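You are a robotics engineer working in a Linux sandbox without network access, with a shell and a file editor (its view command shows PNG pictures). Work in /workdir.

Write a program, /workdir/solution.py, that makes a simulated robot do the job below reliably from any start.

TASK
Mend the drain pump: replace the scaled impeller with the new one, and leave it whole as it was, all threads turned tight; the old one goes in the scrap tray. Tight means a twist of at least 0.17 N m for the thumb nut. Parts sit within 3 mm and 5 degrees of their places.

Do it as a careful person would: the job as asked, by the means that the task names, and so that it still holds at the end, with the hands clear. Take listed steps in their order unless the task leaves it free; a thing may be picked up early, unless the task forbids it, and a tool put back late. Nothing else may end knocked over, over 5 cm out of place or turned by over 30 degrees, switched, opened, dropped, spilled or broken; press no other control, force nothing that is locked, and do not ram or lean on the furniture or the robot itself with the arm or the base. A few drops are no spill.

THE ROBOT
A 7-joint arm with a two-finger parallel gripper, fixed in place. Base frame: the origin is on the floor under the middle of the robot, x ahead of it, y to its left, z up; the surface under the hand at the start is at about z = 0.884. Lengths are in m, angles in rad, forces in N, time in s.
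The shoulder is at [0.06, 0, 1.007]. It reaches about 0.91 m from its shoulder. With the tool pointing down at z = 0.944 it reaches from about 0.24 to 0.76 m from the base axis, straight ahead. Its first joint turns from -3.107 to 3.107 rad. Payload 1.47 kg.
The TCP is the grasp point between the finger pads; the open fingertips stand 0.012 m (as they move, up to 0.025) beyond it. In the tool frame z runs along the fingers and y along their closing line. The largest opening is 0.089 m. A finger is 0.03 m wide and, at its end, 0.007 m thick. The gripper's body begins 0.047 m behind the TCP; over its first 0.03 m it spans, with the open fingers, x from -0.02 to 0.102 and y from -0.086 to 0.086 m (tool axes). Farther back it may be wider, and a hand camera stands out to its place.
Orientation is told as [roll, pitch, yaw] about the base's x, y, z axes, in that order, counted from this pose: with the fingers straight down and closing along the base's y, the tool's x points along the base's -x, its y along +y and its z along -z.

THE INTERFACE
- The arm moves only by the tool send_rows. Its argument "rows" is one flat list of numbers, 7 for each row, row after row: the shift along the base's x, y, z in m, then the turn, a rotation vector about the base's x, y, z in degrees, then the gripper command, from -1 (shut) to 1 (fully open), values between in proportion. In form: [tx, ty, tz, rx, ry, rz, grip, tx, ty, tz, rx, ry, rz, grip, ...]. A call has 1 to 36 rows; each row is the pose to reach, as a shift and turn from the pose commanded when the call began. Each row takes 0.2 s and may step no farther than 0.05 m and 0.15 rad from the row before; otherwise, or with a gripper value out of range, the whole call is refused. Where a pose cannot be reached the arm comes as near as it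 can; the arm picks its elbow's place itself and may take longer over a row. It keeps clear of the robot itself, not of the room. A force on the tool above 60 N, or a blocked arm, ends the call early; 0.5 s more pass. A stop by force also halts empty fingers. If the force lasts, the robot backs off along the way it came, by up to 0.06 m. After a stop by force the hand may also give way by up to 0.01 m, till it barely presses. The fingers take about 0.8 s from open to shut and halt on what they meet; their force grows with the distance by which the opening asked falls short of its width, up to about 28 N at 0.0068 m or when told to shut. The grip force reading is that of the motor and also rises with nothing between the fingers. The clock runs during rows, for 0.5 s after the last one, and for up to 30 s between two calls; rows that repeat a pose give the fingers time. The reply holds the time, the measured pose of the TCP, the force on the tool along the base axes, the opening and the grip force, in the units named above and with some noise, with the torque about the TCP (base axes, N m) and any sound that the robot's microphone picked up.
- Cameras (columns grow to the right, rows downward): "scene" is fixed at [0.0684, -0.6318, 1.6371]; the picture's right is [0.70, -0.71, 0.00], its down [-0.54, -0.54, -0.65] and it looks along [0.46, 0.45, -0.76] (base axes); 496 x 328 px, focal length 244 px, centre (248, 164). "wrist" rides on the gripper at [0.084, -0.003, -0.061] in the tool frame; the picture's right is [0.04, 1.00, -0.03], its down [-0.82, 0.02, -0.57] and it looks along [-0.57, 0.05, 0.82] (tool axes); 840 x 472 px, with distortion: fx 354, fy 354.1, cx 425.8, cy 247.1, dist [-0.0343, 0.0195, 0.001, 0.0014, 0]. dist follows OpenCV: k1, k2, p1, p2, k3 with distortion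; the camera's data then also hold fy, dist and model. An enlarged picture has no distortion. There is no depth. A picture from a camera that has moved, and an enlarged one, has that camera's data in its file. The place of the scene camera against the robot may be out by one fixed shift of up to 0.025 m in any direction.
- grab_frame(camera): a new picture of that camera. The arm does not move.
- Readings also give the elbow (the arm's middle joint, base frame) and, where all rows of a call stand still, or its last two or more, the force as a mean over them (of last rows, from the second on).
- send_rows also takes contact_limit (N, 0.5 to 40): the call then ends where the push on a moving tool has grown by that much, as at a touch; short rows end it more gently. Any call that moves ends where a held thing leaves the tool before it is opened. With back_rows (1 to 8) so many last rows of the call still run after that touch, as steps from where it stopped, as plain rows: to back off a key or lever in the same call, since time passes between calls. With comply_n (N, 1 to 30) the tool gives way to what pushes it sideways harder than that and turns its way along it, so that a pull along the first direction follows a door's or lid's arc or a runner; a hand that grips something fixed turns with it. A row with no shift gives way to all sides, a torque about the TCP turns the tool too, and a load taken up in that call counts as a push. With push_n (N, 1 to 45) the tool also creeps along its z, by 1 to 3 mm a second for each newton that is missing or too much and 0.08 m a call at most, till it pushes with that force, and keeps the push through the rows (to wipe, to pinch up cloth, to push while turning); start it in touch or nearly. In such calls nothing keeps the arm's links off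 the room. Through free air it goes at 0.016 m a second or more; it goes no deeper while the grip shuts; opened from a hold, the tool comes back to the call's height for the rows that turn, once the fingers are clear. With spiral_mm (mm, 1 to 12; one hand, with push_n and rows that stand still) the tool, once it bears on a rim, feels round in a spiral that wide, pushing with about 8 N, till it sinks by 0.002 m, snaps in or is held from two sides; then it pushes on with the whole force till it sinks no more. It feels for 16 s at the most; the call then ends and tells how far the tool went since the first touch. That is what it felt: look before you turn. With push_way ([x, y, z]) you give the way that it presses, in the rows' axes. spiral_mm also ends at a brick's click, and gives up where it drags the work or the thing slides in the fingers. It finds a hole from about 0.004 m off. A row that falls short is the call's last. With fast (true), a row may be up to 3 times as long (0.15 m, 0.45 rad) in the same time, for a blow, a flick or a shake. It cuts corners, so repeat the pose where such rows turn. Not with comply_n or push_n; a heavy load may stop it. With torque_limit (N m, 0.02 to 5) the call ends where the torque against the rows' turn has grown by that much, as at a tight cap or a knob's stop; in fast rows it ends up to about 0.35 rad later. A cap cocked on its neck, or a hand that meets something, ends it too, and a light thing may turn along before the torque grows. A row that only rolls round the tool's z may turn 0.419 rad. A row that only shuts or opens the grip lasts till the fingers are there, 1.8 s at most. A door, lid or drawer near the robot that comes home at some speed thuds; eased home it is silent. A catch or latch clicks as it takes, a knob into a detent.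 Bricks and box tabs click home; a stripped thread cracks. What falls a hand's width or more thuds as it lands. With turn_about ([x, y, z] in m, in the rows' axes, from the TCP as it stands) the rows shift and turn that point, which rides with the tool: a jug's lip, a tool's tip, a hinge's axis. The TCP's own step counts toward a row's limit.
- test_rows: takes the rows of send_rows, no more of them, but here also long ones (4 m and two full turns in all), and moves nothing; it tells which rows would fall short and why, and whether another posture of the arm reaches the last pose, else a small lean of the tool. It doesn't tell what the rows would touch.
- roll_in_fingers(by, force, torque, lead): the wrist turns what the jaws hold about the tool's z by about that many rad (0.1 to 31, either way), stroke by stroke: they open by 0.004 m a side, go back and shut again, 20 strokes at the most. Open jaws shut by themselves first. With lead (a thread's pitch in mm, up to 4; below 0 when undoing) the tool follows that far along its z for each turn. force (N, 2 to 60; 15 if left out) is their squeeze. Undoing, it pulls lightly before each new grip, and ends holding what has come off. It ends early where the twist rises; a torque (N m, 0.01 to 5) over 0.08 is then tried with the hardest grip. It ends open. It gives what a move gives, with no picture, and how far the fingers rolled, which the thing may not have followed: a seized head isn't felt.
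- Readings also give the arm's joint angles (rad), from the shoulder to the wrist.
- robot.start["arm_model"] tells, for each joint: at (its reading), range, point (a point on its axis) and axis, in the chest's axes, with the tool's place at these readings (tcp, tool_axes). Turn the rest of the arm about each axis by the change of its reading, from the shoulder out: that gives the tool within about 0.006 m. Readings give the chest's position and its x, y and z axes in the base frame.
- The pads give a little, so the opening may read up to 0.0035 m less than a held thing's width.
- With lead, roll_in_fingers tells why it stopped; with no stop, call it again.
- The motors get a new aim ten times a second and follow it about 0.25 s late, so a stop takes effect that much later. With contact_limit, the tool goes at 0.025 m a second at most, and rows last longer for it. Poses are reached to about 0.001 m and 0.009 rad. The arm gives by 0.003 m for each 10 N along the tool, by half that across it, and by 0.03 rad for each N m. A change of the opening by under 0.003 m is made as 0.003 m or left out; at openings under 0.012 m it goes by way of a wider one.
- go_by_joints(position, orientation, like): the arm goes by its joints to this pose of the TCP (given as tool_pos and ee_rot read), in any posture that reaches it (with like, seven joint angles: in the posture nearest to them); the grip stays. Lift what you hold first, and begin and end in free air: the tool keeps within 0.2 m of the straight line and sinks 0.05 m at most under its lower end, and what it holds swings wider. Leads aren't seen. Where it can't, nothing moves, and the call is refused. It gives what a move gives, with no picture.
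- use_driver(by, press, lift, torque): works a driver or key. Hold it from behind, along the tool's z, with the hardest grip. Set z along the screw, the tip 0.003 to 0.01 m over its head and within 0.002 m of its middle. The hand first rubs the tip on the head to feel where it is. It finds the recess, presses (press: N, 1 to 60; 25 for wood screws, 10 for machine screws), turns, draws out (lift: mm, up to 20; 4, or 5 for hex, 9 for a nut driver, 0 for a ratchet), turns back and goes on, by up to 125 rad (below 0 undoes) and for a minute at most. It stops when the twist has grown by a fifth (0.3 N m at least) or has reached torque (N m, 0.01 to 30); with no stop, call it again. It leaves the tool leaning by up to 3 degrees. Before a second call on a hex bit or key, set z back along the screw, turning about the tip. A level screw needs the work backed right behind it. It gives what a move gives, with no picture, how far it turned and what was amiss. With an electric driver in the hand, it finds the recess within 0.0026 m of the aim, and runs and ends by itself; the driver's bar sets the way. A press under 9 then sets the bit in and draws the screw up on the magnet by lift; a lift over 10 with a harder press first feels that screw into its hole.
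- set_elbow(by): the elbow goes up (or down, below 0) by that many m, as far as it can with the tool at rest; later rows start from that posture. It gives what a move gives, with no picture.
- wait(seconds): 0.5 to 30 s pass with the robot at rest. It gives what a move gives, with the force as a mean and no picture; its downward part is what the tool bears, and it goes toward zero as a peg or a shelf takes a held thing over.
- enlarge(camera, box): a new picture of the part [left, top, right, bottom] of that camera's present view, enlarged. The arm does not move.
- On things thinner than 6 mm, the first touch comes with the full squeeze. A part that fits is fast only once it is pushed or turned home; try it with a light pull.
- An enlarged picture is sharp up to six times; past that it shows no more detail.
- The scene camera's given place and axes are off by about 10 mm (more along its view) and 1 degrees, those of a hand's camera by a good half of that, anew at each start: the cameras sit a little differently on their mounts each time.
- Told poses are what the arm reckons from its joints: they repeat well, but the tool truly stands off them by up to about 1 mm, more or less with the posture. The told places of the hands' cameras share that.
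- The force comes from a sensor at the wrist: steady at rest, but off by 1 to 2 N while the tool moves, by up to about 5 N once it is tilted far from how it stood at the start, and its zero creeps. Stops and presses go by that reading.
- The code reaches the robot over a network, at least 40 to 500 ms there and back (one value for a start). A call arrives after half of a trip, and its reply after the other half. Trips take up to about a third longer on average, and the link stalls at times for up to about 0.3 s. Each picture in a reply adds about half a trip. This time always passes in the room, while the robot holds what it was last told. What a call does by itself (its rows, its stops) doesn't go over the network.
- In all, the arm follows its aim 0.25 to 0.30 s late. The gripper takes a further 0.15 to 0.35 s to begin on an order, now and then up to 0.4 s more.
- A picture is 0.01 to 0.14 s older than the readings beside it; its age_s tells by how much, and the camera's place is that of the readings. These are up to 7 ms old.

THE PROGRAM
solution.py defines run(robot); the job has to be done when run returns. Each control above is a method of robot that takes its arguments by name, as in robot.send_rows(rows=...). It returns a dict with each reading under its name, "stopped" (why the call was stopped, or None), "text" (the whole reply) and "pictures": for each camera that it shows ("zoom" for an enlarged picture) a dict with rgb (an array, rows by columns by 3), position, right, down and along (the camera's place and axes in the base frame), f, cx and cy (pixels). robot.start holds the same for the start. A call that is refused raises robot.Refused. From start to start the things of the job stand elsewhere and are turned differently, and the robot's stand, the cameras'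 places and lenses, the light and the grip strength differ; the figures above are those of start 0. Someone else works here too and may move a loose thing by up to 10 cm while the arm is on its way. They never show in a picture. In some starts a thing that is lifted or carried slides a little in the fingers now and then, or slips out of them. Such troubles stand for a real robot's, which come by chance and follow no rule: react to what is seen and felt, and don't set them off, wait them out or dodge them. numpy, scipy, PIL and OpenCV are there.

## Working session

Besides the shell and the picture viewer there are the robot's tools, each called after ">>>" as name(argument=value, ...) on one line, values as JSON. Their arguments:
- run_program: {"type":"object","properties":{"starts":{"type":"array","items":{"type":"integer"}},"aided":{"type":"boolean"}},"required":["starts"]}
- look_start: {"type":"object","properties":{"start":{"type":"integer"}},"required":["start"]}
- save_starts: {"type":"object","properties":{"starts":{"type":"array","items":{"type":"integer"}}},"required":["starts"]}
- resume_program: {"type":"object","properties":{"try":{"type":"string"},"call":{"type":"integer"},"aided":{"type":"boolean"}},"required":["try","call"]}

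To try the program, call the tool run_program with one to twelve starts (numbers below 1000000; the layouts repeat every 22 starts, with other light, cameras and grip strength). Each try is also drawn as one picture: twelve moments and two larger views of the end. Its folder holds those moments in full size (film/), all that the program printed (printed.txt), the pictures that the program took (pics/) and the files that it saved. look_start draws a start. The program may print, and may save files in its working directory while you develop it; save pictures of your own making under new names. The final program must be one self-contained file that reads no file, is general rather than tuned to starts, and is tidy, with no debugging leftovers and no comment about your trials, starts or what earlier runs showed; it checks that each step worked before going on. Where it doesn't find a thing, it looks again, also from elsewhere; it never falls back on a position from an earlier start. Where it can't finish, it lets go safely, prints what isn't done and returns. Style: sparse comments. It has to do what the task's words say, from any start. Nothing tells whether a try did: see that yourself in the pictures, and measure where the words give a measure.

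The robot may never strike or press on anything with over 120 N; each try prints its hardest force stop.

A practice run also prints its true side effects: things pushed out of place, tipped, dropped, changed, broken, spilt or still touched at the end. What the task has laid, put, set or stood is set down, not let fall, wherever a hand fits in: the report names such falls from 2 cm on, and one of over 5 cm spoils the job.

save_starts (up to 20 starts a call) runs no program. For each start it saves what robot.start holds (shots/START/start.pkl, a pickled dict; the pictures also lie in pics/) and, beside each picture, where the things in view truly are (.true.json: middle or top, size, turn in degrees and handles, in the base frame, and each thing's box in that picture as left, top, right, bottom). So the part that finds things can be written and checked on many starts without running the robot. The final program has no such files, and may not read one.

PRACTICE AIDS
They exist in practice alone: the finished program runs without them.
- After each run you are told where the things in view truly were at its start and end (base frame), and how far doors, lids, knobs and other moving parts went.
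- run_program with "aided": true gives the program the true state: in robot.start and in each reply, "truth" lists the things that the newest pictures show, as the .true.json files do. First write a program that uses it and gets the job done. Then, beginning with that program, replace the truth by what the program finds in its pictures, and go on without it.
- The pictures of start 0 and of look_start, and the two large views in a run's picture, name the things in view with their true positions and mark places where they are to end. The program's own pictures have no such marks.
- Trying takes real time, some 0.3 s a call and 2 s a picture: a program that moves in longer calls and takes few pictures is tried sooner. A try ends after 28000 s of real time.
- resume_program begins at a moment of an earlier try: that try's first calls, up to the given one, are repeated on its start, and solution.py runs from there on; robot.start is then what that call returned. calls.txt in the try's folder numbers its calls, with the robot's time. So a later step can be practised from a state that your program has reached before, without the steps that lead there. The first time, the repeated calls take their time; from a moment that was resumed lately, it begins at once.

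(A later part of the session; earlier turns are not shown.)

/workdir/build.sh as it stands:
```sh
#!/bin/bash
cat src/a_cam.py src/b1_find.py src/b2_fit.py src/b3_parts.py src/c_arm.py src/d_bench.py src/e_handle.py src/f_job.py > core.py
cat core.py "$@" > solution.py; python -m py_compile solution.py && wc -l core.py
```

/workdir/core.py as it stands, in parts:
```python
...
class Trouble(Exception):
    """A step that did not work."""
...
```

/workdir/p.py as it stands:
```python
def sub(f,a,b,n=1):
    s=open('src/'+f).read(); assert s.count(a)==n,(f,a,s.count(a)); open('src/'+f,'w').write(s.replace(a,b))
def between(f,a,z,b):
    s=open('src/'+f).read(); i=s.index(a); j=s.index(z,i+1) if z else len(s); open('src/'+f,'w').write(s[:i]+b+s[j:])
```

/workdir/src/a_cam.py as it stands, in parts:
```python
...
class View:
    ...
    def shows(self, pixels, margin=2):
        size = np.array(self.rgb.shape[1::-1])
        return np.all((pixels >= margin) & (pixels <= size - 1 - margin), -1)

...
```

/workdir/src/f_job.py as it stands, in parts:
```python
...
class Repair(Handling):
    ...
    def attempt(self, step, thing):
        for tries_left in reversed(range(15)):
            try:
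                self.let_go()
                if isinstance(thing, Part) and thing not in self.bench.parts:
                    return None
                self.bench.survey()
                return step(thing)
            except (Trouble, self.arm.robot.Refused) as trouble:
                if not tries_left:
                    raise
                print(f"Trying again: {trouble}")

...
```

```bash
cd /workdir && cat src/d_bench.py
```

```text
# Angle of the last joint, and how far the tips stand back from the nuts and over them. The last five are spares.
VIEWPOINTS = ((2.6, 0.06, 0.1), (1.3, 0.03, 0.03), (0, -0.02, 0.06), (-1.3, 0.03, 0.05), (-2.6, -0.005, 0.03),
              (-2.2, 0.02, 0.06), (-0.8, 0.02, 0.08), (0.2, 0.02, 0.07), (1, 0.02, 0.08), (2.2, 0.01, 0.05))


def overlook(azimuth, out=0.41):
    return at_height(SHOULDER + out * heading(azimuth), BENCH + 0.28)


def measure_nuts(arm, bores):
    """Learns how the hand's camera sits, from views round the nuts and a touch on one. Gives their tops."""
    sightings = []
    for roll, back, up in VIEWPOINTS:
        middle = bores.mean(0)
        yaw = arm.yaw_for(roll, middle)
        arm.go(dict(to=in_reach(middle - heading(yaw) * back + UP * up), yaw=yaw, hold=1), fast=True)
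        view = arm.look_at(middle, 0.066 if len(sightings) > 1 else 0.08)
        found = find_nuts(view, middle, 0.11)
        if found is not None:
            sightings.append((view.picture, view.pixels(matched(found, bores))))
            arm.correction, bores, scatter = adjust(sightings, arm.correction, bores)
        if len(sightings) in (0, 5):
            break
    if len(sightings) < 4 or scatter > 2.5:
        return None
    nearest = int(np.argmin([apart(bore, SHOULDER) for bore in bores]))
    bore = bores[nearest]
    arm.go(dict(to=in_reach(bore + UP * 0.022), yaw=arm.yaw_for(-1.3, bore), width=0.008, hold=2), fast=True)
    arm.tare()
    if not arm.lower(bore - UP * 0.03, 3):
        return None
    arm.correction, bores, _ = adjust(sightings, arm.correction, bores, (nearest, arm.tip[2]))
    arm.go(dict(to=arm.aim + UP * 0.02), dict(to=in_reach(bores.mean(0) + UP * 0.03), width=0.06, hold=2))
    return bores + UP * BORE_SINK


def find_pump(arm):
    azimuths = pump_bearings([View(picture) for picture in arm.robot.start["pictures"].values()]) or [0.0]
    for azimuth, (aside, out) in itertools.product(azimuths, ((0, 0.41), (-0.1, 0.49), (-0.3, 0.41), (0.2, 0.47))):
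        arm.correction, arm.white = np.zeros(6), None
        if not arm.go_upright(overlook(azimuth + aside, out), azimuth + aside + 0.4):
            continue
        view = arm.look()
        arm.white = white_of(view.rgb)
        bores = find_nuts(view, at_height(SHOULDER + 0.6 * heading(azimuth), BENCH + NUT_TOP), 0.22, 0.0008, 0)
        tops = None if bores is None else measure_nuts(arm, bores)
        if tops is not None:
            return tops
        arm.go(dict(to=in_reach(at_height(arm.aim, overlook(azimuth)[2])), width=WIDEST))
    raise Trouble("the pump is not to be seen")


class Bench:
    """Knows where the pump, its parts and the tray are, and takes the hand from one to another."""

    def __init__(self, arm):
        self.arm, self.held, self.hold, self.headroom = arm, None, None, 0.014
        self.tray = self.plan = self.room = self.first_view = None
        tops = find_pump(arm)
        middle = tops.mean(0)
        size = np.mean([apart(top, middle) for top in tops]) / STUD_CIRCLE
        self.mm, self.board = size / 1000, tops[:, 2].min() - NUT_TOP * size
        self.motor, self.base, self.parts = model(self.mm)
        *self.nuts, self.plate, self.housing, self.cap, self.old, self.new = self.parts
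        sight, foot = self.sight(middle - UP * 0.03, 0.07), at_height(middle, self.board)
        self.pump = self.home = best(
            refine(sight, self.assembly(), Fit(0, foot, turned(UP * bearing(top - middle))), LEVEL, UP)
            for top in tops)

    def height(self, mm):
        return self.board + mm * self.mm

    def assembly(self):
        shape = self.motor
        for part in self.parts:
            if part.seated:
                shape = shape.joined(part.shape, part.seat)
        return shape

    def seat(self, part):
        return self.pump.foot + self.pump.axes @ part.seat

    def pose(self, part):
        if part is self.held:
            return Fit(self.hold.score, self.arm.tip + self.arm.axes @ self.hold.foot, self.arm.axes @ self.hold.axes)
        return self.pump._replace(foot=self.seat(part)) if part.seated else part.fit

    def note_held(self, part, fit):
        axes = self.arm.axes
        self.held, part.seated, part.wound = part, False, 0.0
        self.hold = Fit(fit.score, axes.T @ (fit.foot - self.arm.tip), axes.T @ fit.axes)

    def note_lost(self, part):
        part.fit, part.seated, part.lost = self.pose(part), False, True
        self.held = None

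    def note_clinging(self):
        """Counts the plate as a piece of the housing, which is then held by the end of its inlet."""
        housing, plate = self.housing, self.plate
        housing.shape = housing.shape.joined(plate.shape, plate.seat - housing.seat)
        housing.grip[0] = 52.6 * self.mm
        self.parts.remove(plate)

    def obstacles(self, but):
        points = [self.pump.foot + np.concatenate([self.motor.points, self.base]) @ self.pump.axes.T]
        points += [part.points(self.pose(part)) for part in self.parts if part is not but and not part.lost]
        if self.tray is not None:
            rim = self.tray + UP * TRAY_HEIGHT / 2
            points += [line(a, b, 0.008) for a, b in zip(rim, np.roll(rim, 1, 0))]
        return np.concatenate(points)

    def out_from_under(self, points):
        """The shift that takes these points out from under the motor's rim."""
        covered = self.motor.radius + 0.002 - min(apart(point, self.pump.foot) for point in points)
        low = points[:, 2].max() < self.height(40)
        return low * max(covered, 0) * heading(bearing(points.mean(0) - self.pump.foot))

    def safe_height(self):
        hang = self.arm.tip[2] - self.held.points(self.pose(self.held))[:, 2].min() if self.held else 0.0
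        return self.obstacles(self.held)[:, 2].max() + self.headroom + max(hang, 0.0)

    def travel(self, place, yaw, lean=UPRIGHT, width=None):
        """Goes up and across, and feels its way down. An arm that has wound itself up is set right on the way."""
        arm, safe = self.arm, self.safe_height()
        z, pace = max(safe, place[2]), dict(step=0.022, turn=0.25) if self.held else {}
        up = [dict(pace, to=in_reach(at_height(arm.aim, z), arm.pose[4:]))] if arm.aim[2] < z - 0.003 else []
        across = [dict(pace, to=in_reach(at_height(place, z), lean), yaw=yaw, lean=lean, width=width or arm.width),
                  dict(to=in_reach(at_height(place, max(place[2], safe - 0.01)), lean), hold=2)]
        if not self.get_to(*up, *across, fast=True) or abs(arm.reading["joint angles"][0]) > 2.6:
            self.unwind()
            self.get_to(*across, fast=True)
        if place[2] < safe - 0.01:
            self.get_to(dict(to=in_reach(place, lean), step=0.005, hold=2), contact_limit=8)
        if np.linalg.norm(arm.tip - in_reach(place, lean)) > 0.008:
            raise Trouble("the hand does not get to its place")
        arm.tare()

    def get_to(self, *legs, **options):
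        arrived = self.arm.go(*legs, **options) or np.linalg.norm(self.arm.tip - legs[-1]["to"]) < 0.005
        stop = self.arm.reading["stopped"]
        if stop and "left the tool" not in stop and "fast" in options:
            self.headroom = 0.05
        if stop:
            raise Trouble(f"the hand was stopped on its way ({stop})")
        return arrived

    def unwind(self):
        """Draws the hand back to where the shoulder is free to swing round."""
        arm, place = self.arm, overlook(bearing(self.arm.aim - SHOULDER))
        arm.go(dict(to=in_reach(at_height(arm.aim, place[2]), arm.pose[4:]), step=0.022), dict(to=place, step=0.022))
        arm.go_upright(place, arm.yaw_for(0, place))

    def sight(self, point, radius):
        return Sight(self.arm.look_at(point, radius), point, self.arm.fingers)

    def withdraw(self):
        place = overlook(bearing(self.home.foot - SHOULDER), max(0.33, apart(self.home.foot, SHOULDER) - 0.24))
        yaw = self.arm.yaw_for(2.75, place)
        self.travel(place, yaw, width=None if self.held else WIDEST)
        if self.arm.swivel > 0.4:
            self.arm.go_upright(place, yaw)

    def survey(self):
        """Notes the tray and the free room, from over the front of the board."""
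        self.withdraw()
        view = self.arm.look()
        self.first_view = self.first_view or view
        self.plan = Plan(view, self.pump.foot, 0.36, 0.002)
        self.room = free_room(self.plan)
        self.place_tray(view)

    def views(self):
        """Wide views from the front, the sides and behind."""
        self.withdraw()
        yield self.arm.look()
        for roll, back in ((-1.5, 0.07), (1.5, 0.07), (0.0, 0.0), (-2.6, 0.15), (2.0, 0.2), (0.0, -0.1)):
            yaw = self.arm.yaw_for(roll, self.pump.foot)
            self.travel(at_height(self.pump.foot, self.height(190)) - back * heading(yaw), yaw)
            yield self.arm.look()

    def place_tray(self, view):
        corners = find_tray(view, self.pump.foot)
        if corners is not None:
            self.tray = corners
        return corners is not None

    def place_pump(self, sight, wide=False):
        """Notes where a sight shows the pump; tells whether it does."""
        shape, fit = self.assembly(), self.pump
        for half, swing, step in [(0.12, np.pi, 0.003)] * wide + [(0.008, 0.24, 0.001)]:
            fit = best([sight.search(shape, grid(fit.foot, half, step), turned(UP * turn) @ fit.axes, 0.7 * step)
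                        for turn in np.arange(-swing, swing + 0.001, 40 * step)])
        fit = best(refine(sight, shape, start, LEVEL, UP) for start in (fit, self.pump))
        if fit.score > 0.24:
            self.pump = fit
        return fit.score > 0.24

    def check_pump(self):
        """Measures the pump from where the hand is. If it has to be sought, the step is begun anew."""
        middle = at_height(self.pump.foot, self.height(80))
        if not self.place_pump(self.sight(middle, 0.062)):
            found = any(self.place_pump(self.sight(middle, 0.17), wide=True) for _ in self.views())
            raise Trouble("the pump has shifted" if found else "the pump is not to be seen")

    def has_risen(self, shape, foot, rise):
        sight = self.sight(at_height(foot, self.height(70)), 0.066)
        stayed, risen = (sight.search(shape, grid(foot + UP * up, 0.002, 0.0005), self.pump.axes) for up in (0, rise))
        return risen.score > stayed.score

    def tilted_by(self, nut):
        """Whether the nut has tipped the plate over the housing's rim."""
        shape, seat = self.plate.shape, self.seat(self.plate)
        sight, way = self.sight(seat, 0.062), heading(bearing(self.seat(nut) - seat))

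        def score(tilt):
            tipped, rim = turned(tilt * np.cross(UP, way)), 26 * self.mm * way
            start = sight.search(shape, grid(seat + rim - tipped @ rim, 0.002, 0.0005), tipped @ self.pump.axes)
            return refine(sight, shape, start, LEVEL, UP).score

        return max((0, 0.02, 0.045, 0.07), key=score) > 0.03

    def confirm(self, part, shifts=LEVEL):
        """Measures a loose part where it should be; tells whether it is there."""
        fit = part.fit
        sight = self.sight(part.middle(fit), min(part.shape.radius + 0.017, 0.068))
        lying = 0.3 < tilt_of(fit.axes[:, 2]) < 2.9
        start = best(sight.search(part.shape, grid(fit.foot, 0.01, 0.001), turned(UP * turn) @ fit.axes)
                     for turn in ((-0.1, -0.05, 0, 0.05, 0.1) if part.keyed or lying else (0,)))
        found = refine(sight, part.shape, start, shifts, [UP] if part.keyed else part.turns(start) if lying else ())
        part.lost = found.score < min(0.28 if part.keyed else 0.42, 0.7 * fit.score)
        if not part.lost:
            part.fit = self.by_outlet(part, sight, found)
        return part.fit is found

    def by_outlet(self, part, sight, fit):
        """Turns a fit of the housing round its axis if the outlet plainly shows elsewhere."""
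        if part is not self.housing:
            return fit
        sight.cover(part.points(fit)[np.linalg.norm(part.shape.points[:, :2], axis=1) < 0.031])
        outlet, feet = Shape(self.mm, [OUTLET]), grid(fit.foot, 0.001, 0.0005)
        fits = [sight.search(outlet, feet, fit.axes @ turned(UP * turn)) for turn in np.arange(0, 2 * np.pi, 0.015)]
        here = best(other for other in fits if other.axes[:, 0] @ fit.axes[:, 0] > 0.98)
        return fit._replace(axes=best(fits).axes) if best(fits).score > max(0.45, 2 * here.score) else fit

    def seek(self, part):
        """Looks for a part all round the pump, in whatever way it lies."""
        for rank, view in enumerate(self.views()):
            glimpses = []
            for point in self.leads(part, view, self.first_view if part.fit and not rank else None):
                glimpses.append(self.glimpse(part, point))
                if glimpses[-1][1][0].score > (0.45 if part.keyed else 0.6):
                    break
            for sight, fits in sorted(glimpses, key=lambda glimpse: -glimpse[1][0].score)[:2]:
                if fits[0].score > 0.24:
                    fit = self.cross_check(part, sight, fits)
                    if fit.score > (0.27 if part.keyed else 0.3):
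                        part.fit, part.lost, part.seated = fit, False, self.on_seat(part, fit)
                        return
        raise Trouble(f"the {part.name} is not to be seen")

    def may_rest(self, part, fit):
        lowest = part.points(fit)[:, 2].min() - self.board
        return -0.015 < lowest < (0.11 if apart(fit.foot, self.pump.foot) < 0.09 else 0.03)

    def on_seat(self, part, fit):
        """Whether a part that has fallen sits on its pin again."""
        seat = self.seat(part)
        return (apart(fit.foot, seat) < 0.003 and tilt_of(fit.axes[:, 2]) < 0.1
                and fit.foot[2] - seat[2] < (0.011 if part in self.nuts else 0.004)
                and (part is not self.housing or fit.axes[:, 0] @ self.pump.axes[:, 0] > 0.98))

    def sight_for(self, part, point, radius):
        """A sight that leaves out what cannot belong to a lost part."""
        known = [(other.shape, other.fit) for other in self.parts if not (other.seated or other.lost)]
        return self.sight(point, radius).sift(part.tint, [(self.assembly(), self.pump), *known])

    def leads(self, part, view, earlier):
        """Spots of the part's colour and size, above all new ones, and the places under where it was lost."""
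        near = part.middle(part.fit) if part.fit else self.pump.foot
        below = at_height(near, self.board + part.shape.middle[2] - 0.004)
        plan = Plan(view, below, 0.36, 0.0015)
        colour, radius = part.colour(plan.rgb) * plan.seen, min(part.shape.radius, 0.03)
        if earlier:
            new = change(plan, Plan(earlier, below, 0.36, 0.0015)) * plan.seen
            colour = 0.3 * colour + 0.35 * new * (colour + part.tint(plan.rgb))
        score = plan.ring_mean(colour, 0, radius) - plan.ring_mean(colour, 1.9 * radius, 2.6 * radius)
        score *= (1 - plan.distance(near) / 0.6) * (plan.distance(SHOULDER) < 0.84)
        for other in self.parts:
            if other.colour is part.colour and not other.lost:
                score *= plan.distance(view.slide(other.middle(self.pose(other)), below[2])) > radius
        leads = [point for _, point in plan.peaks(score, 1.2 * radius, 0.04, 5)] + [below]
        if part.fit and apart(near, self.pump.foot) < 0.09:
            leads.append(view.slide(self.seat(part) + part.shape.middle + UP * 0.01, below[2]))
        return leads

    def glimpse(self, part, point):
        """An enlarged sight toward the point, and the ways of lying that suit it best."""
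        sight = self.sight_for(part, point, part.shape.radius + 0.035)
        poses = [(point, axes) for axes in part.stances()]
        for up in (0.04, 0.065, 0.09):
            place = sight.view.slide(point, point[2] + up)
            if apart(place, self.pump.foot) < 0.07:
                poses += [(place, axes) for axes in (*part.stances(), *part.propped(self.pump.axes))]
        half, step = (0.033, 0.0018) if part.keyed else (0.015, 0.001)
        shifts = grid(0, half, step)
        fits = [sight.search(part.shape, place - axes @ part.shape.middle + shifts, axes, 0.7 * step)
                for place, axes in poses]
        fits = {id(fit): fit for fit in ranked(fits)[:3] + part.distinct(fits)[:5]}.values()
        return sight, ranked(refine(sight, part.shape, fit, np.eye(3), part.turns(fit)) for fit in fits)

    def cross_check(self, part, first, fits):
        """Settles the height and the stance by a second sight from another side."""
        arm, middle = self.arm, part.middle(fits[0])
        ray, away = unit(middle - first.view.eye), unit(at_height(middle - self.pump.foot, 0))
        yaw = max((arm.yaw_for(roll, middle) for roll in np.arange(-2.4, 2.5, 0.4)),
                  key=lambda yaw: -max(unit(0.6 * heading(yaw) - UP) @ ray, 0.8) - 0.08 * heading(yaw) @ away)
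        self.travel(at_height(middle, max(self.height(124), middle[2] + 0.06)) - 0.035 * heading(yaw), yaw)
        second = self.sight_for(part, middle, part.shape.radius + 0.03)
        aside = unit(np.cross(ray, middle - second.view.eye))
        across = np.outer(np.arange(-3, 4) / 1000, aside)
        shifts = np.concatenate([across + ray * farther for farther in np.arange(-0.035, 0.035, 0.001)])

        def settled(fit):
            fit = second.search(part.shape, fit.foot + shifts, fit.axes)
            fit = refine(second, part.shape, fit, [ray, aside], part.turns(fit))
            if tilt_of(fit.axes[:, 2]) < 0.08:
                upright = fit._replace(axes=turned(UP * bearing(fit.axes[:, 0])))
                fit = refine(second, part.shape, upright, [ray, aside])
            check = first.search(part.shape, fit.foot + across, fit.axes)
            check = refine(first, part.shape, check, [aside, np.cross(ray, aside)])
            tinted = ramp(max(sight.tinted_share(part.points(fit)) for sight in (first, second)), 0.2, 0.5)
            return fit._replace(score=self.may_rest(part, fit) * tinted * (fit.score + check.score) / 2)

        def evidence(fit):
            unturned = fit.axes[:, 0] @ part.fit.axes[:, 0] if part.keyed else 0.0
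            return (fit.score + 0.04 * unturned - 0.2) * len(second.visible(part.shape, fit.foot, fit.axes, 0.002)[0])

        return max(map(settled, fits), key=evidence)

    def free_spots(self, part, kept=()):
        """Places with room for a part, within easy reach and clear of the pump, the best first."""
        plan, radius = self.plan, part.shape.radius
        room = self.room if self.tray is None else np.minimum(self.room, plan.distance(self.tray.mean(0)) - 0.08)
        for other in self.parts:
            if other not in (part, self.held) and not other.seated and not other.lost:
                room = np.minimum(room, plan.distance(other.fit.foot) - other.shape.radius)
        away, out = plan.distance(self.pump.foot), plan.distance(SHOULDER)
        allowed = (room > radius / 2 + 0.012) & (away > 0.15) & (away < 0.3) & (out > 0.29) & (out < 0.62)
        for spot, size in kept:
            room = np.minimum(room, plan.distance(spot) - size)
        score = (1 + np.minimum(room - radius, 0.04) - 0.05 * away
                 - 0.3 * np.maximum(out - min(0.58, apart(self.pump.foot, SHOULDER)), 0))
        spots = plan.peaks(score * allowed, 0.03, 0.5, 6)
        return [point for merit, point in spots if merit > spots[0][0] - 0.015]

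    def parking(self, part):
        """Free spots for a part that leave room for the large parts still to come off."""
        kept = []
        for large in (self.housing, self.plate):
            if large.seated and self.old.seated:
                kept += [(spot, large.shape.radius) for spot in self.free_spots(large, kept)[:1]]
        return self.free_spots(part, kept)
```

```bash
cd /workdir && cat src/e_handle.py
```

```text
MARGIN = 0.01  # by which the fingers open wider than a part
STEEPEST = 1.15  # lean of the hand near the table, away from its camera
# The offset goes from the part's foot to the tips; the play is how far the pads may shift along it.
Hold = namedtuple("Hold", "offset yaw lean width play rank", defaults=[0])
Grasp = namedtuple("Grasp", "offset yaw lean width gap cost")


def righting_lean(axis, yaw):
    """The lean that best stands up a part with this axis in the tool's frame, or None where no lean helps."""
    pitch = np.arctan2(axis[0], -axis[2]) % (2 * np.pi)
    if abs(axis[1]) < 0.3 and 0.4 < pitch < 3.6:
        return pitched(yaw, min(pitch, STEEPEST))
    lean = -lean_of(tool_axes(yaw) @ axis)
    return UPRIGHT if np.linalg.norm(lean) < 0.06 else lean if np.linalg.norm(lean) < 0.75 else None


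class Handling:
    """Picks loose parts up and sets them down."""

    def __init__(self, bench):
        self.bench, self.arm = bench, bench.arm
        self.gripped = 0.0

    def holding(self):
        return abs(self.arm.opening - self.gripped) < 0.0045

    def require_hold(self):
        if not self.holding():
            raise Trouble(f"the {self.bench.held.name} has left the fingers")

    def pinch(self, part, width, hold=2):
        self.gripped = width
        self.arm.grip(0, hold)
        if not self.holding():
            self.bench.note_lost(part)
            raise Trouble(f"the fingers have missed the {part.name}")

    def close_on(self, part, tips, width, short=0.0025):
        """Sinks round a part from just over it and grips it."""
        arm = self.arm
        if arm.lower(tips, 3, 0.004):
            if arm.tip[2] > tips[2] + short:
                self.bench.note_lost(part)
                raise Trouble(f"the fingers do not get round the {part.name}")
            arm.go(dict(to=arm.aim + UP * (0.0004 + GIVE * arm.push)))
        self.pinch(part, width)

    def draw_off(self, part, rise, hardest):
        """Lifts a gripped part a little; tells whether it came without the pump, and sinks again if not."""
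        arm = self.arm
        start, goal = arm.aim, arm.tip[2] + rise
        for _ in range(4):
            arm.go(dict(to=arm.aim + UP * (goal - arm.tip[2]), step=0.001, hold=3))
            if not self.holding():
                raise Trouble(f"the fingers have slid off the {part.name}")
            if -arm.push > hardest or arm.tip[2] > goal - 0.4 * rise:
                break
        if -arm.push < part.weight:
            return True
        arm.go(dict(to=start, step=0.002, hold=2))
        arm.press(0)
        return False

    def room_for(self, obstacles, tips, yaw, lean, gap):
        ground = grid(at_height(tips, self.bench.board), 0.2, 0.02)
        ground = ground[np.linalg.norm(ground - tips, axis=1) > 0.06]
        return clearance(np.concatenate([obstacles, ground]), tips, tool_axes(yaw, lean), gap)

    def holds(self, part):
        """The ways to take a loose part."""
        fit, axis = part.fit, part.fit.axes[:, 2]
        yaws = [self.arm.yaw_for(roll, fit.foot) for roll in np.arange(-2.5, 2.6, 0.25)]
        stretch = lean_to_reach(fit.foot + axis * part.grip[0] + UP * 0.03)
        far_yaws = [bearing(side * axis @ turned([*stretch, 0.0])) for side in (-1, 1) if stretch.any()]
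        return (self.top_holds if tilt_of(axis) < 0.7 else self.side_holds)(part, yaws, far_yaws, stretch)

    def top_holds(self, part, yaws, far_yaws, stretch):
        fit, axis = part.fit, part.fit.axes[:, 2]
        if part.keyed:
            yaws = [bearing(fit.axes[:, 0]) + side * 2 * np.pi / 3 for side in (-1, 1)]
        yaws += far_yaws + [bearing(axis), bearing(-axis)] * (tilt_of(axis) > 0.06)
        leans = lean_of(axis), stretch, pitched(bearing(fit.foot - self.bench.pump.foot), 0.35)
        for yaw, lean in itertools.product(yaws, leans):
            across, closing, _ = tool_axes(yaw, lean).T
            if abs(closing @ axis) < 0.06:
                offset = axis * part.grip[0] + UP * 0.7 * PAD * abs(across @ axis)
                yield Hold(offset, yaw, lean, part.grip[1], (-0.01, 0.01))

    def side_holds(self, part, yaws, far_yaws, stretch):
        fit, axis = part.fit, part.fit.axes[:, 2]
        if tilt_of(axis) < 2.9:
            yaws = [bearing(axis), bearing(-axis)]
        floor = part.points(fit)[:, 2].min() - fit.foot[2]
        for rank, (height, width) in enumerate(part.side_grips):
            for yaw, pitch in itertools.product(yaws, (0.0, -0.18, -0.36, 0.3)):
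                across, _, along = tool_axes(yaw, pitched(yaw, pitch)).T
                offset = axis * height + 0.007 * across + 0.0045 * along
                if offset[2] - PAD * abs(across[2]) > floor + 0.001:
                    yield Hold(offset, yaw, pitched(yaw, pitch), width, (-0.018, 0.005), rank)
            for yaw in far_yaws:
                across, closing, along = tool_axes(yaw, stretch).T
                depth = axis[2] * height - floor - PAD * abs(across[2]) - (width / 2 + 0.011) * abs(closing[2])
                offset = axis * height + along * np.clip(depth, 0.002, 0.0045)
                yield Hold(offset, yaw, stretch, width, (-0.006, 0.006), rank)
        if abs(tilt_of(axis) - np.pi / 2) < 0.4:
            for yaw, pitch in itertools.product(bearing(axis) + np.array([-0.5, 0.5]) * np.pi, (0.0, 0.2)):
                offset = fit.axes @ part.shape.middle - 0.003 * UP
                yield Hold(offset, yaw, pitched(yaw, pitch), 2 * part.shape.middle[2], (-0.012, 0.012))

    def grasps(self, part):
        """Each hold as it is and, for tight corners, with the edge of the pads or a narrow gap."""
        level = self.arm.yaw_for(0, part.fit.foot)
        for offset, yaw, lean, width, play, rank in self.holds(part):
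            axis = tool_axes(yaw, lean).T @ part.fit.axes[:, 2]
            righting, roll = righting_lean(axis, 0.0), wrap(yaw - level)
            left = 3.0 if righting is None else tilt_of(tool_axes(0.0, righting) @ axis) + 0.3 * np.hypot(*righting)
            tips = part.fit.foot + offset
            cost = (0.2 * left - 0.02 * abs(roll) + 5 * (abs(roll) > 2.8) + 0.5 * rank
                    + 200 * apart(in_reach(tips + UP * 0.02, lean), tips)
                    + sum((0.2 + 0.5 * (abs(wrap(yaw - tried.yaw)) < 0.3)) * (tried.width == width)
                          for tried in part.tried))
            for shift, gap in itertools.product((0, *play), (MARGIN, 0.005)):
                yield Grasp(offset - shift * heading(yaw), level + roll, lean, width, width + gap,
                            cost + 0.45 * (shift != 0) + 0.3 * (gap < MARGIN))

    def choose_grasp(self, part):
        """The best grasp, and the room that it leaves round the hand."""
        obstacles = self.bench.obstacles(part)
        obstacles = obstacles[np.linalg.norm(obstacles - part.fit.foot, axis=1) < 0.22]
        choices = [(grasp, self.room_for(obstacles, part.fit.foot + grasp.offset, grasp.yaw, grasp.lean, grasp.gap))
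                   for grasp in self.grasps(part)]
        return max(choices, key=lambda choice: 100 * min(choice[1], 0.006) + 3 * min(choice[1], 0.04) - choice[0].cost)

    def pick(self, part):
        """Lifts a loose part, however it lies."""
        bench, arm = self.bench, self.arm
        grasp, _ = self.choose_grasp(part)
        over = part.points(part.fit)[:, 2].max()
        if apart(part.fit.foot, bench.pump.foot) < 0.08:
            over = max(over, bench.height(107))
        before, deeper = part.fit.axes, 0.001 * min(len(part.tried), 4)
        part.tried += (grasp,)
        bench.travel(at_height(part.fit.foot + grasp.offset, over + 0.022), grasp.yaw, grasp.lean, grasp.gap)
        if not bench.confirm(part):
            raise Trouble(f"the {part.name} is not where it was")
        swing = bearing(part.fit.axes @ before[0])
        tips, part.lost = part.fit.foot + turned(UP * swing) @ grasp.offset, True
        arm.go(dict(to=at_height(tips, over + 0.005), yaw=grasp.yaw + swing, hold=1))
        self.close_on(part, tips - UP * deeper, grasp.width, 0.0045 + deeper)
        tips = arm.tip
        if not self.draw_off(part, 0.004, part.weight):
            raise Trouble(f"the {part.name} is caught on something")
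        part.lost, part.tried = False, ()
        bench.note_held(part, part.fit._replace(foot=part.fit.foot + arm.tip - tips))
        aside = bench.out_from_under(part.points(part.fit))
        arm.go(dict(to=arm.aim + aside, step=0.004),
               dict(to=in_reach(tips + aside + UP * 0.03, grasp.lean), step=0.008, hold=2))
        self.inspect()

    def inspect(self, radius=None):
        """Measures how the held part sits in the fingers. Gives the sight, with the part covered."""
        self.require_hold()
        bench, part = self.bench, self.bench.held
        fit, closing = bench.pose(part), self.arm.axes[:, 1]
        sight = bench.sight(fit.foot if radius else part.middle(fit), radius or min(part.shape.radius + 0.02, 0.066))
        across = unit(np.cross(closing, part.middle(fit) - sight.view.eye))
        shifts = np.array([a * across + b * closing for a in range(-10, 11) for b in range(-2, 3)]) / 1000
        starts = []
        for pitch in np.arange(-0.48, 0.5, 0.08):
            spin = turned(pitch * closing)
            starts.append(sight.search(part.shape, self.arm.tip + spin @ (fit.foot - self.arm.tip) + shifts,
                                       spin @ fit.axes))
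        turns = [closing] + [fit.axes[:, 2]] * part.keyed
        found = best(refine(sight, part.shape, start, np.eye(3), turns) for start in (best(starts), fit))
        # One sight tells little of the distance, so a small shift is taken to be a slide along the fingers.
        ray, sideways = unit(part.middle(found) - sight.view.eye), self.arm.axes[:, 0]
        doubt = np.clip((part.middle(found) - part.middle(fit)) @ sideways / (ray @ sideways), -0.002, 0.002)
        found = found._replace(foot=found.foot - 0.8 * doubt * ray)
        bench.note_held(part, found if found.score > 0.25 else fit._replace(score=0.25))
        sight.cover(part.points(bench.pose(part)))
        return sight

    def landing(self, place, yaw, lean):
        """Where the tips are when the held part, or else a finger, touches down with the part over the place."""
        part, hold, axes = self.bench.held, self.bench.hold, tool_axes(yaw, lean)
        lowest = min((part.points(hold) @ axes.T)[:, 2].min(), -PAD * abs(axes[2, 0]))
        return place - at_height(axes @ part.middle(hold), lowest)

    def release(self):
        arm = self.arm
        arm.press(0)
        self.bench.note_lost(self.bench.held)
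        arm.grip(self.gripped + MARGIN)
        arm.go(dict(to=in_reach(arm.aim + UP * 0.035, arm.pose[4:]), step=0.012, hold=1))

    def set_down(self, place, yaw, lean):
        bench, arm, part = self.bench, self.arm, self.bench.held
        tips = self.landing(place, yaw, lean)
        room, bench.room = bench.room, np.minimum(bench.room, bench.plan.distance(place))
        bench.travel(tips + UP * 0.014, yaw, lean)
        self.require_hold()
        touched = arm.lower(tips - UP * 0.018)
        self.require_hold()
        if not touched or arm.tip[2] > tips[2] + 0.01:
            raise Trouble(f"the {part.name} finds no footing")
        bench.room = room
        self.release()
        tilt = tilt_of(part.fit.axes[:, 2])
        if tilt < 0.5:
            floor = part.fit.foot[2] if tilt < 0.05 else part.points(part.fit)[:, 2].min()
            part.fit = Fit(0.6, at_height(part.fit.foot, floor), turned(UP * bearing(part.fit.axes[:, 0])))
        if np.linalg.norm(lean) > 0.5:
            bench.travel(at_height(place, bench.safe_height()), yaw)
        if not bench.confirm(part, LEVEL if tilt < 0.05 else np.eye(3)):
            bench.room = np.minimum(room, bench.plan.distance(place) + part.shape.radius + 0.01)

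    def park(self):
        """Stands the held part on a free spot, or turns it over as far as the hand can."""
        bench, arm, part = self.bench, self.arm, self.bench.held
        axis, obstacles = bench.hold.axes[:, 2], bench.obstacles(part)
        lean = righting_lean(axis, 0.0)
        if lean is None:
            # Laid with its top to one side, it can be taken the right way round next time.
            rolls = [wrap(bearing(TOOL_DOWN @ axis) + np.pi / 2, np.pi)]
        elif np.linalg.norm(lean) > 0.3 or part.keyed:
            rolls = [1.05, -1.05]
        else:
            rolls = [2.5, -2.5, 1.5, -1.5]
        choices = []
        for (rank, spot), roll in itertools.product(enumerate(bench.parking(part)), rolls):
            yaw = arm.yaw_for(roll, spot)
            way = UPRIGHT if lean is None else righting_lean(axis, yaw)
            # If the part topples, the hand has to lean the other way to take it again.
            now, later = (min(self.room_for(obstacles, self.landing(spot, yaw, way), yaw, share * way,
                                            self.gripped + MARGIN), 0.025) for share in (1, -0.2))
            choices.append((0.85 * now + 0.15 * later - 0.001 * rank - 0.0002 * abs(roll - arm.roll), spot, yaw, way))
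        if not choices:
            raise Trouble(f"there is no room for the {part.name}")
        self.set_down(*max(choices, key=lambda choice: choice[0])[1:])

    def square(self):
        """Whether the held part stands straight in the fingers, near its proper place."""
        part, hold = self.bench.held, self.bench.hold
        return (hold.score > 0.25 and tilt_of(-hold.axes[:, 2]) < 0.065
                and np.linalg.norm(hold.foot - UP * part.grip[0]) < 0.004
                and (not part.keyed or abs(abs(bearing(hold.axes[:, 0])) - np.pi / 3) < 0.3))

    def let_go(self):
        """Frees the hand after a mishap, and raises it."""
        bench, arm = self.bench, self.arm
        if bench.held and self.holding():
            self.park()
        elif bench.held:
            bench.note_lost(bench.held)
        elif arm.width < arm.opening - 0.004:
            arm.grip(arm.opening + 0.008)
        arm.go(dict(to=in_reach(at_height(arm.aim, max(arm.aim[2], bench.safe_height())), arm.pose[4:]), step=0.015))
```

```bash
cd /workdir && grep -n "class Trouble" -A3 src/*.py | head -20 && python - <<'E'
from p import sub
sub('f_job.py', '''        for tries_left in reversed(range(15)):
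            try:''', '''        patience = 15
        while True:
            try:''')
sub('f_job.py', '''                if not tries_left:
                    raise
''', '''                patience -= 4 if isinstance(trouble, Unseen) else 1
                if patience <= 0:
                    raise
''')
sub('d_bench.py', '''        raise Trouble(f"the {part.name} is not to be seen")''', '''        raise Unseen(f"the {part.name} is not to be seen")''')
E
cat fuzz.py | head -60
```

```text
src/a_cam.py:17:class Trouble(Exception):
src/a_cam.py-18-    """A step that did not work."""
src/a_cam.py-19-
src/a_cam.py-20-
"""Dry run of the control flow on a fake robot with random mishaps; finds Python errors and refused rows."""
import sys, io, contextlib, traceback, collections, core
from vt import *
from scipy.spatial.transform import Rotation as Ro
D=[d for d in loadall('014_start39',lambda d:d['tag']=='survey')][-1]
def who():
    f=sys._getframe(1); out=[]
    while f: out.append(f.f_code.co_name); f=f.f_back
    return out
class Fake:
    class Refused(Exception): pass
    def __init__(s,rng,p):
        s.rng,s.p=rng,p; r=D['reading']; s.pos=np.array(r['tool_pos']); s.R=Ro.from_euler('xyz',r['ee_rot']); s.roll=r['joint angles'][6]; s.open=.089; s.n=0; s.rep=None; s.tz=0;s.fz=0
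        s.start=dict(s.read(),pictures=dict(wrist=D['pic']))
    def bad(s,k=1): return s.rng.random()<s.p*k
    def read(s,stop=None): return {'tool_pos':s.pos.copy(),'ee_rot':s.R.as_euler('xyz'),'wrist_force':[0,0,s.fz],'ft_torque':[0,0,s.tz],'opening':s.open,'joint angles':[bearing(s.pos-SHOULDER)+2*s.bad(),0,0,0,0,0,s.roll],'stopped':stop,'text':'heard: snap'*('snap_home' in who())}
    def send_rows(s,rows,**o):
        s.n+=1; rows=np.array(rows).reshape(-1,7); assert 1<=len(rows)<=36 and np.isfinite(rows).all(); w=who()
        k=3 if o.get('fast') else 1; p0,R0=s.pos,s.R; stop='stop' if s.bad(.1) else None
        for r in rows[:s.rng.integers(len(rows))+1 if stop else None]:
            p=p0+r[:3]; R=Ro.from_rotvec(r[3:6],degrees=True)*R0; dr=(R*s.R.inv()).as_rotvec()
            assert np.linalg.norm(p-s.pos)<=.05*k and np.linalg.norm(dr)<=.15*k,('row too long',np.linalg.norm(p-s.pos),np.linalg.norm(dr))
            s.roll+=-dr[2]+wrap(bearing(p-SHOULDER)-bearing(s.pos-SHOULDER)); s.pos,s.R=p,R
        if abs(s.roll)>3.05: ROLLS[' '.join(x for x in w[3:7] if x[0]!='<')]+=1
        s.open=(r[6]+1)/2*.089; g=s.rep.gripped if s.rep else 0
        if 'slide_pump' in w: g=.017
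        if s.open<g and not s.bad(.3): s.open=g
        s.fz=0; s.tz=0
        if 'draw_off' in w and 'press' not in w and (s.bad(3) != (w[w.index('draw_off')+1]=='screw_on')): s.fz=-5
        if 'wrench' in w and 'tighten' in w and abs(dr[2])>.01 and 'travel' not in w: s.tz=s.rng.random()*.5
        return s.read(stop)
    def go_by_joints(s,position,orientation,like): s.pos=np.array(position); s.R=Ro.from_euler('xyz',orientation); s.roll=like[6]; return s.read()
    def grab_frame(s,camera): return dict(pictures=dict(wrist=D['pic']))
    def enlarge(s,camera,box):
        assert 0<=box[0]<box[2]<=840 and 0<=box[1]<box[3]<=472,box
        a=s.rep.arm if s.rep else None
        if a is None: return dict(pictures=dict(zoom=D['pic']))
        r,d,l=(a.axes@a.camera_axes).T
        return dict(pictures=dict(zoom=dict(D['pic'],position=a.tip+a.axes@a.camera_place,right=r,down=d,along=l)))
ROLLS=collections.Counter()
class FS(Sight):
    def __init__(s,view,middle,covers=()): s.view=view; s.hidden=np.zeros((472,840),np.uint8); s.pixel=.0003
    def search(s,shape,feet,axes,width=0): return Fit(R.rng.random()*(1 if R.tumble else 0)+1-tilt_of(axes[:,2]),feet.mean(0),axes)
    def sift(s,tint,known): return s
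    def tinted_share(s,points): return 1.0
Part.propped=lambda s,a:[turned([0.3,0.2,0])@a]
def frefine(sights,shape,fit,shifts,turns=()):
    w=who(); b=R.rep and R.rep.bench; R.tumble=R.bad(5)
    if 'place_pump' in w: fit=b.pump
    if 'inspect' in w and not R.bad(2): fit=b.pose(b.held)
    if 'confirm' in w: fit=sys._getframe(1).f_locals['fit']
    return fit._replace(score=.1 if R.bad() else .65)
core.Sight=FS; core.refine=frefine
b0=bench_of(D); shift=np.zeros(3)
core.find_pump=lambda arm:np.array([b0.seat(n)+UP*26.3*b0.mm for n in b0.nuts])+shift
plan=Plan(View(D['pic'],D['corr']),b0.pump.foot,0.36,0.006); room=free_room(Plan(plan.view,b0.pump.foot,0.36,0.002))[::3,::3]
def fsurvey(s): s.withdraw(); s.plan,s.room,s.tray=plan,room,b0.tray
Bench.survey=fsurvey
Bench.leads=lambda s,part,view,earlier:[at_height(part.middle(part.fit) if part.fit else s.pump.foot+[-.1,0,0],s.board+part.shape.middle[2])+at_height(R.rng.normal(size=3)*.01,0)]
core.find_tray=lambda v,b:None if R.bad() else b0.tray
```

```bash
cd /workdir && python - <<'E'
from p import sub
sub('a_cam.py', '''    """A step that did not work."""
''', '''    """A step that did not work."""


class Unseen(Trouble):
    """A part that no view shows."""
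''')
E
./build.sh && awk 'length>120' solution.py; timeout 150 python fuzz.py 3 2>&1 | tail -8; grep -nE "open\(|pickle|truth|imwrite|np\.save" solution.py; cp solution.py solution_042.py
```

```text
1855 core.py
345 calls The pump is mended.

(0, 'The pump is mended.') 1
(0.01, 'The pump is mended.') 1
(0.03, 'The pump is mended.') 1
[('go get_to travel insert', 2), ('go line_up insert start_nut', 1), ('go flower insert start_nut', 1)]
```

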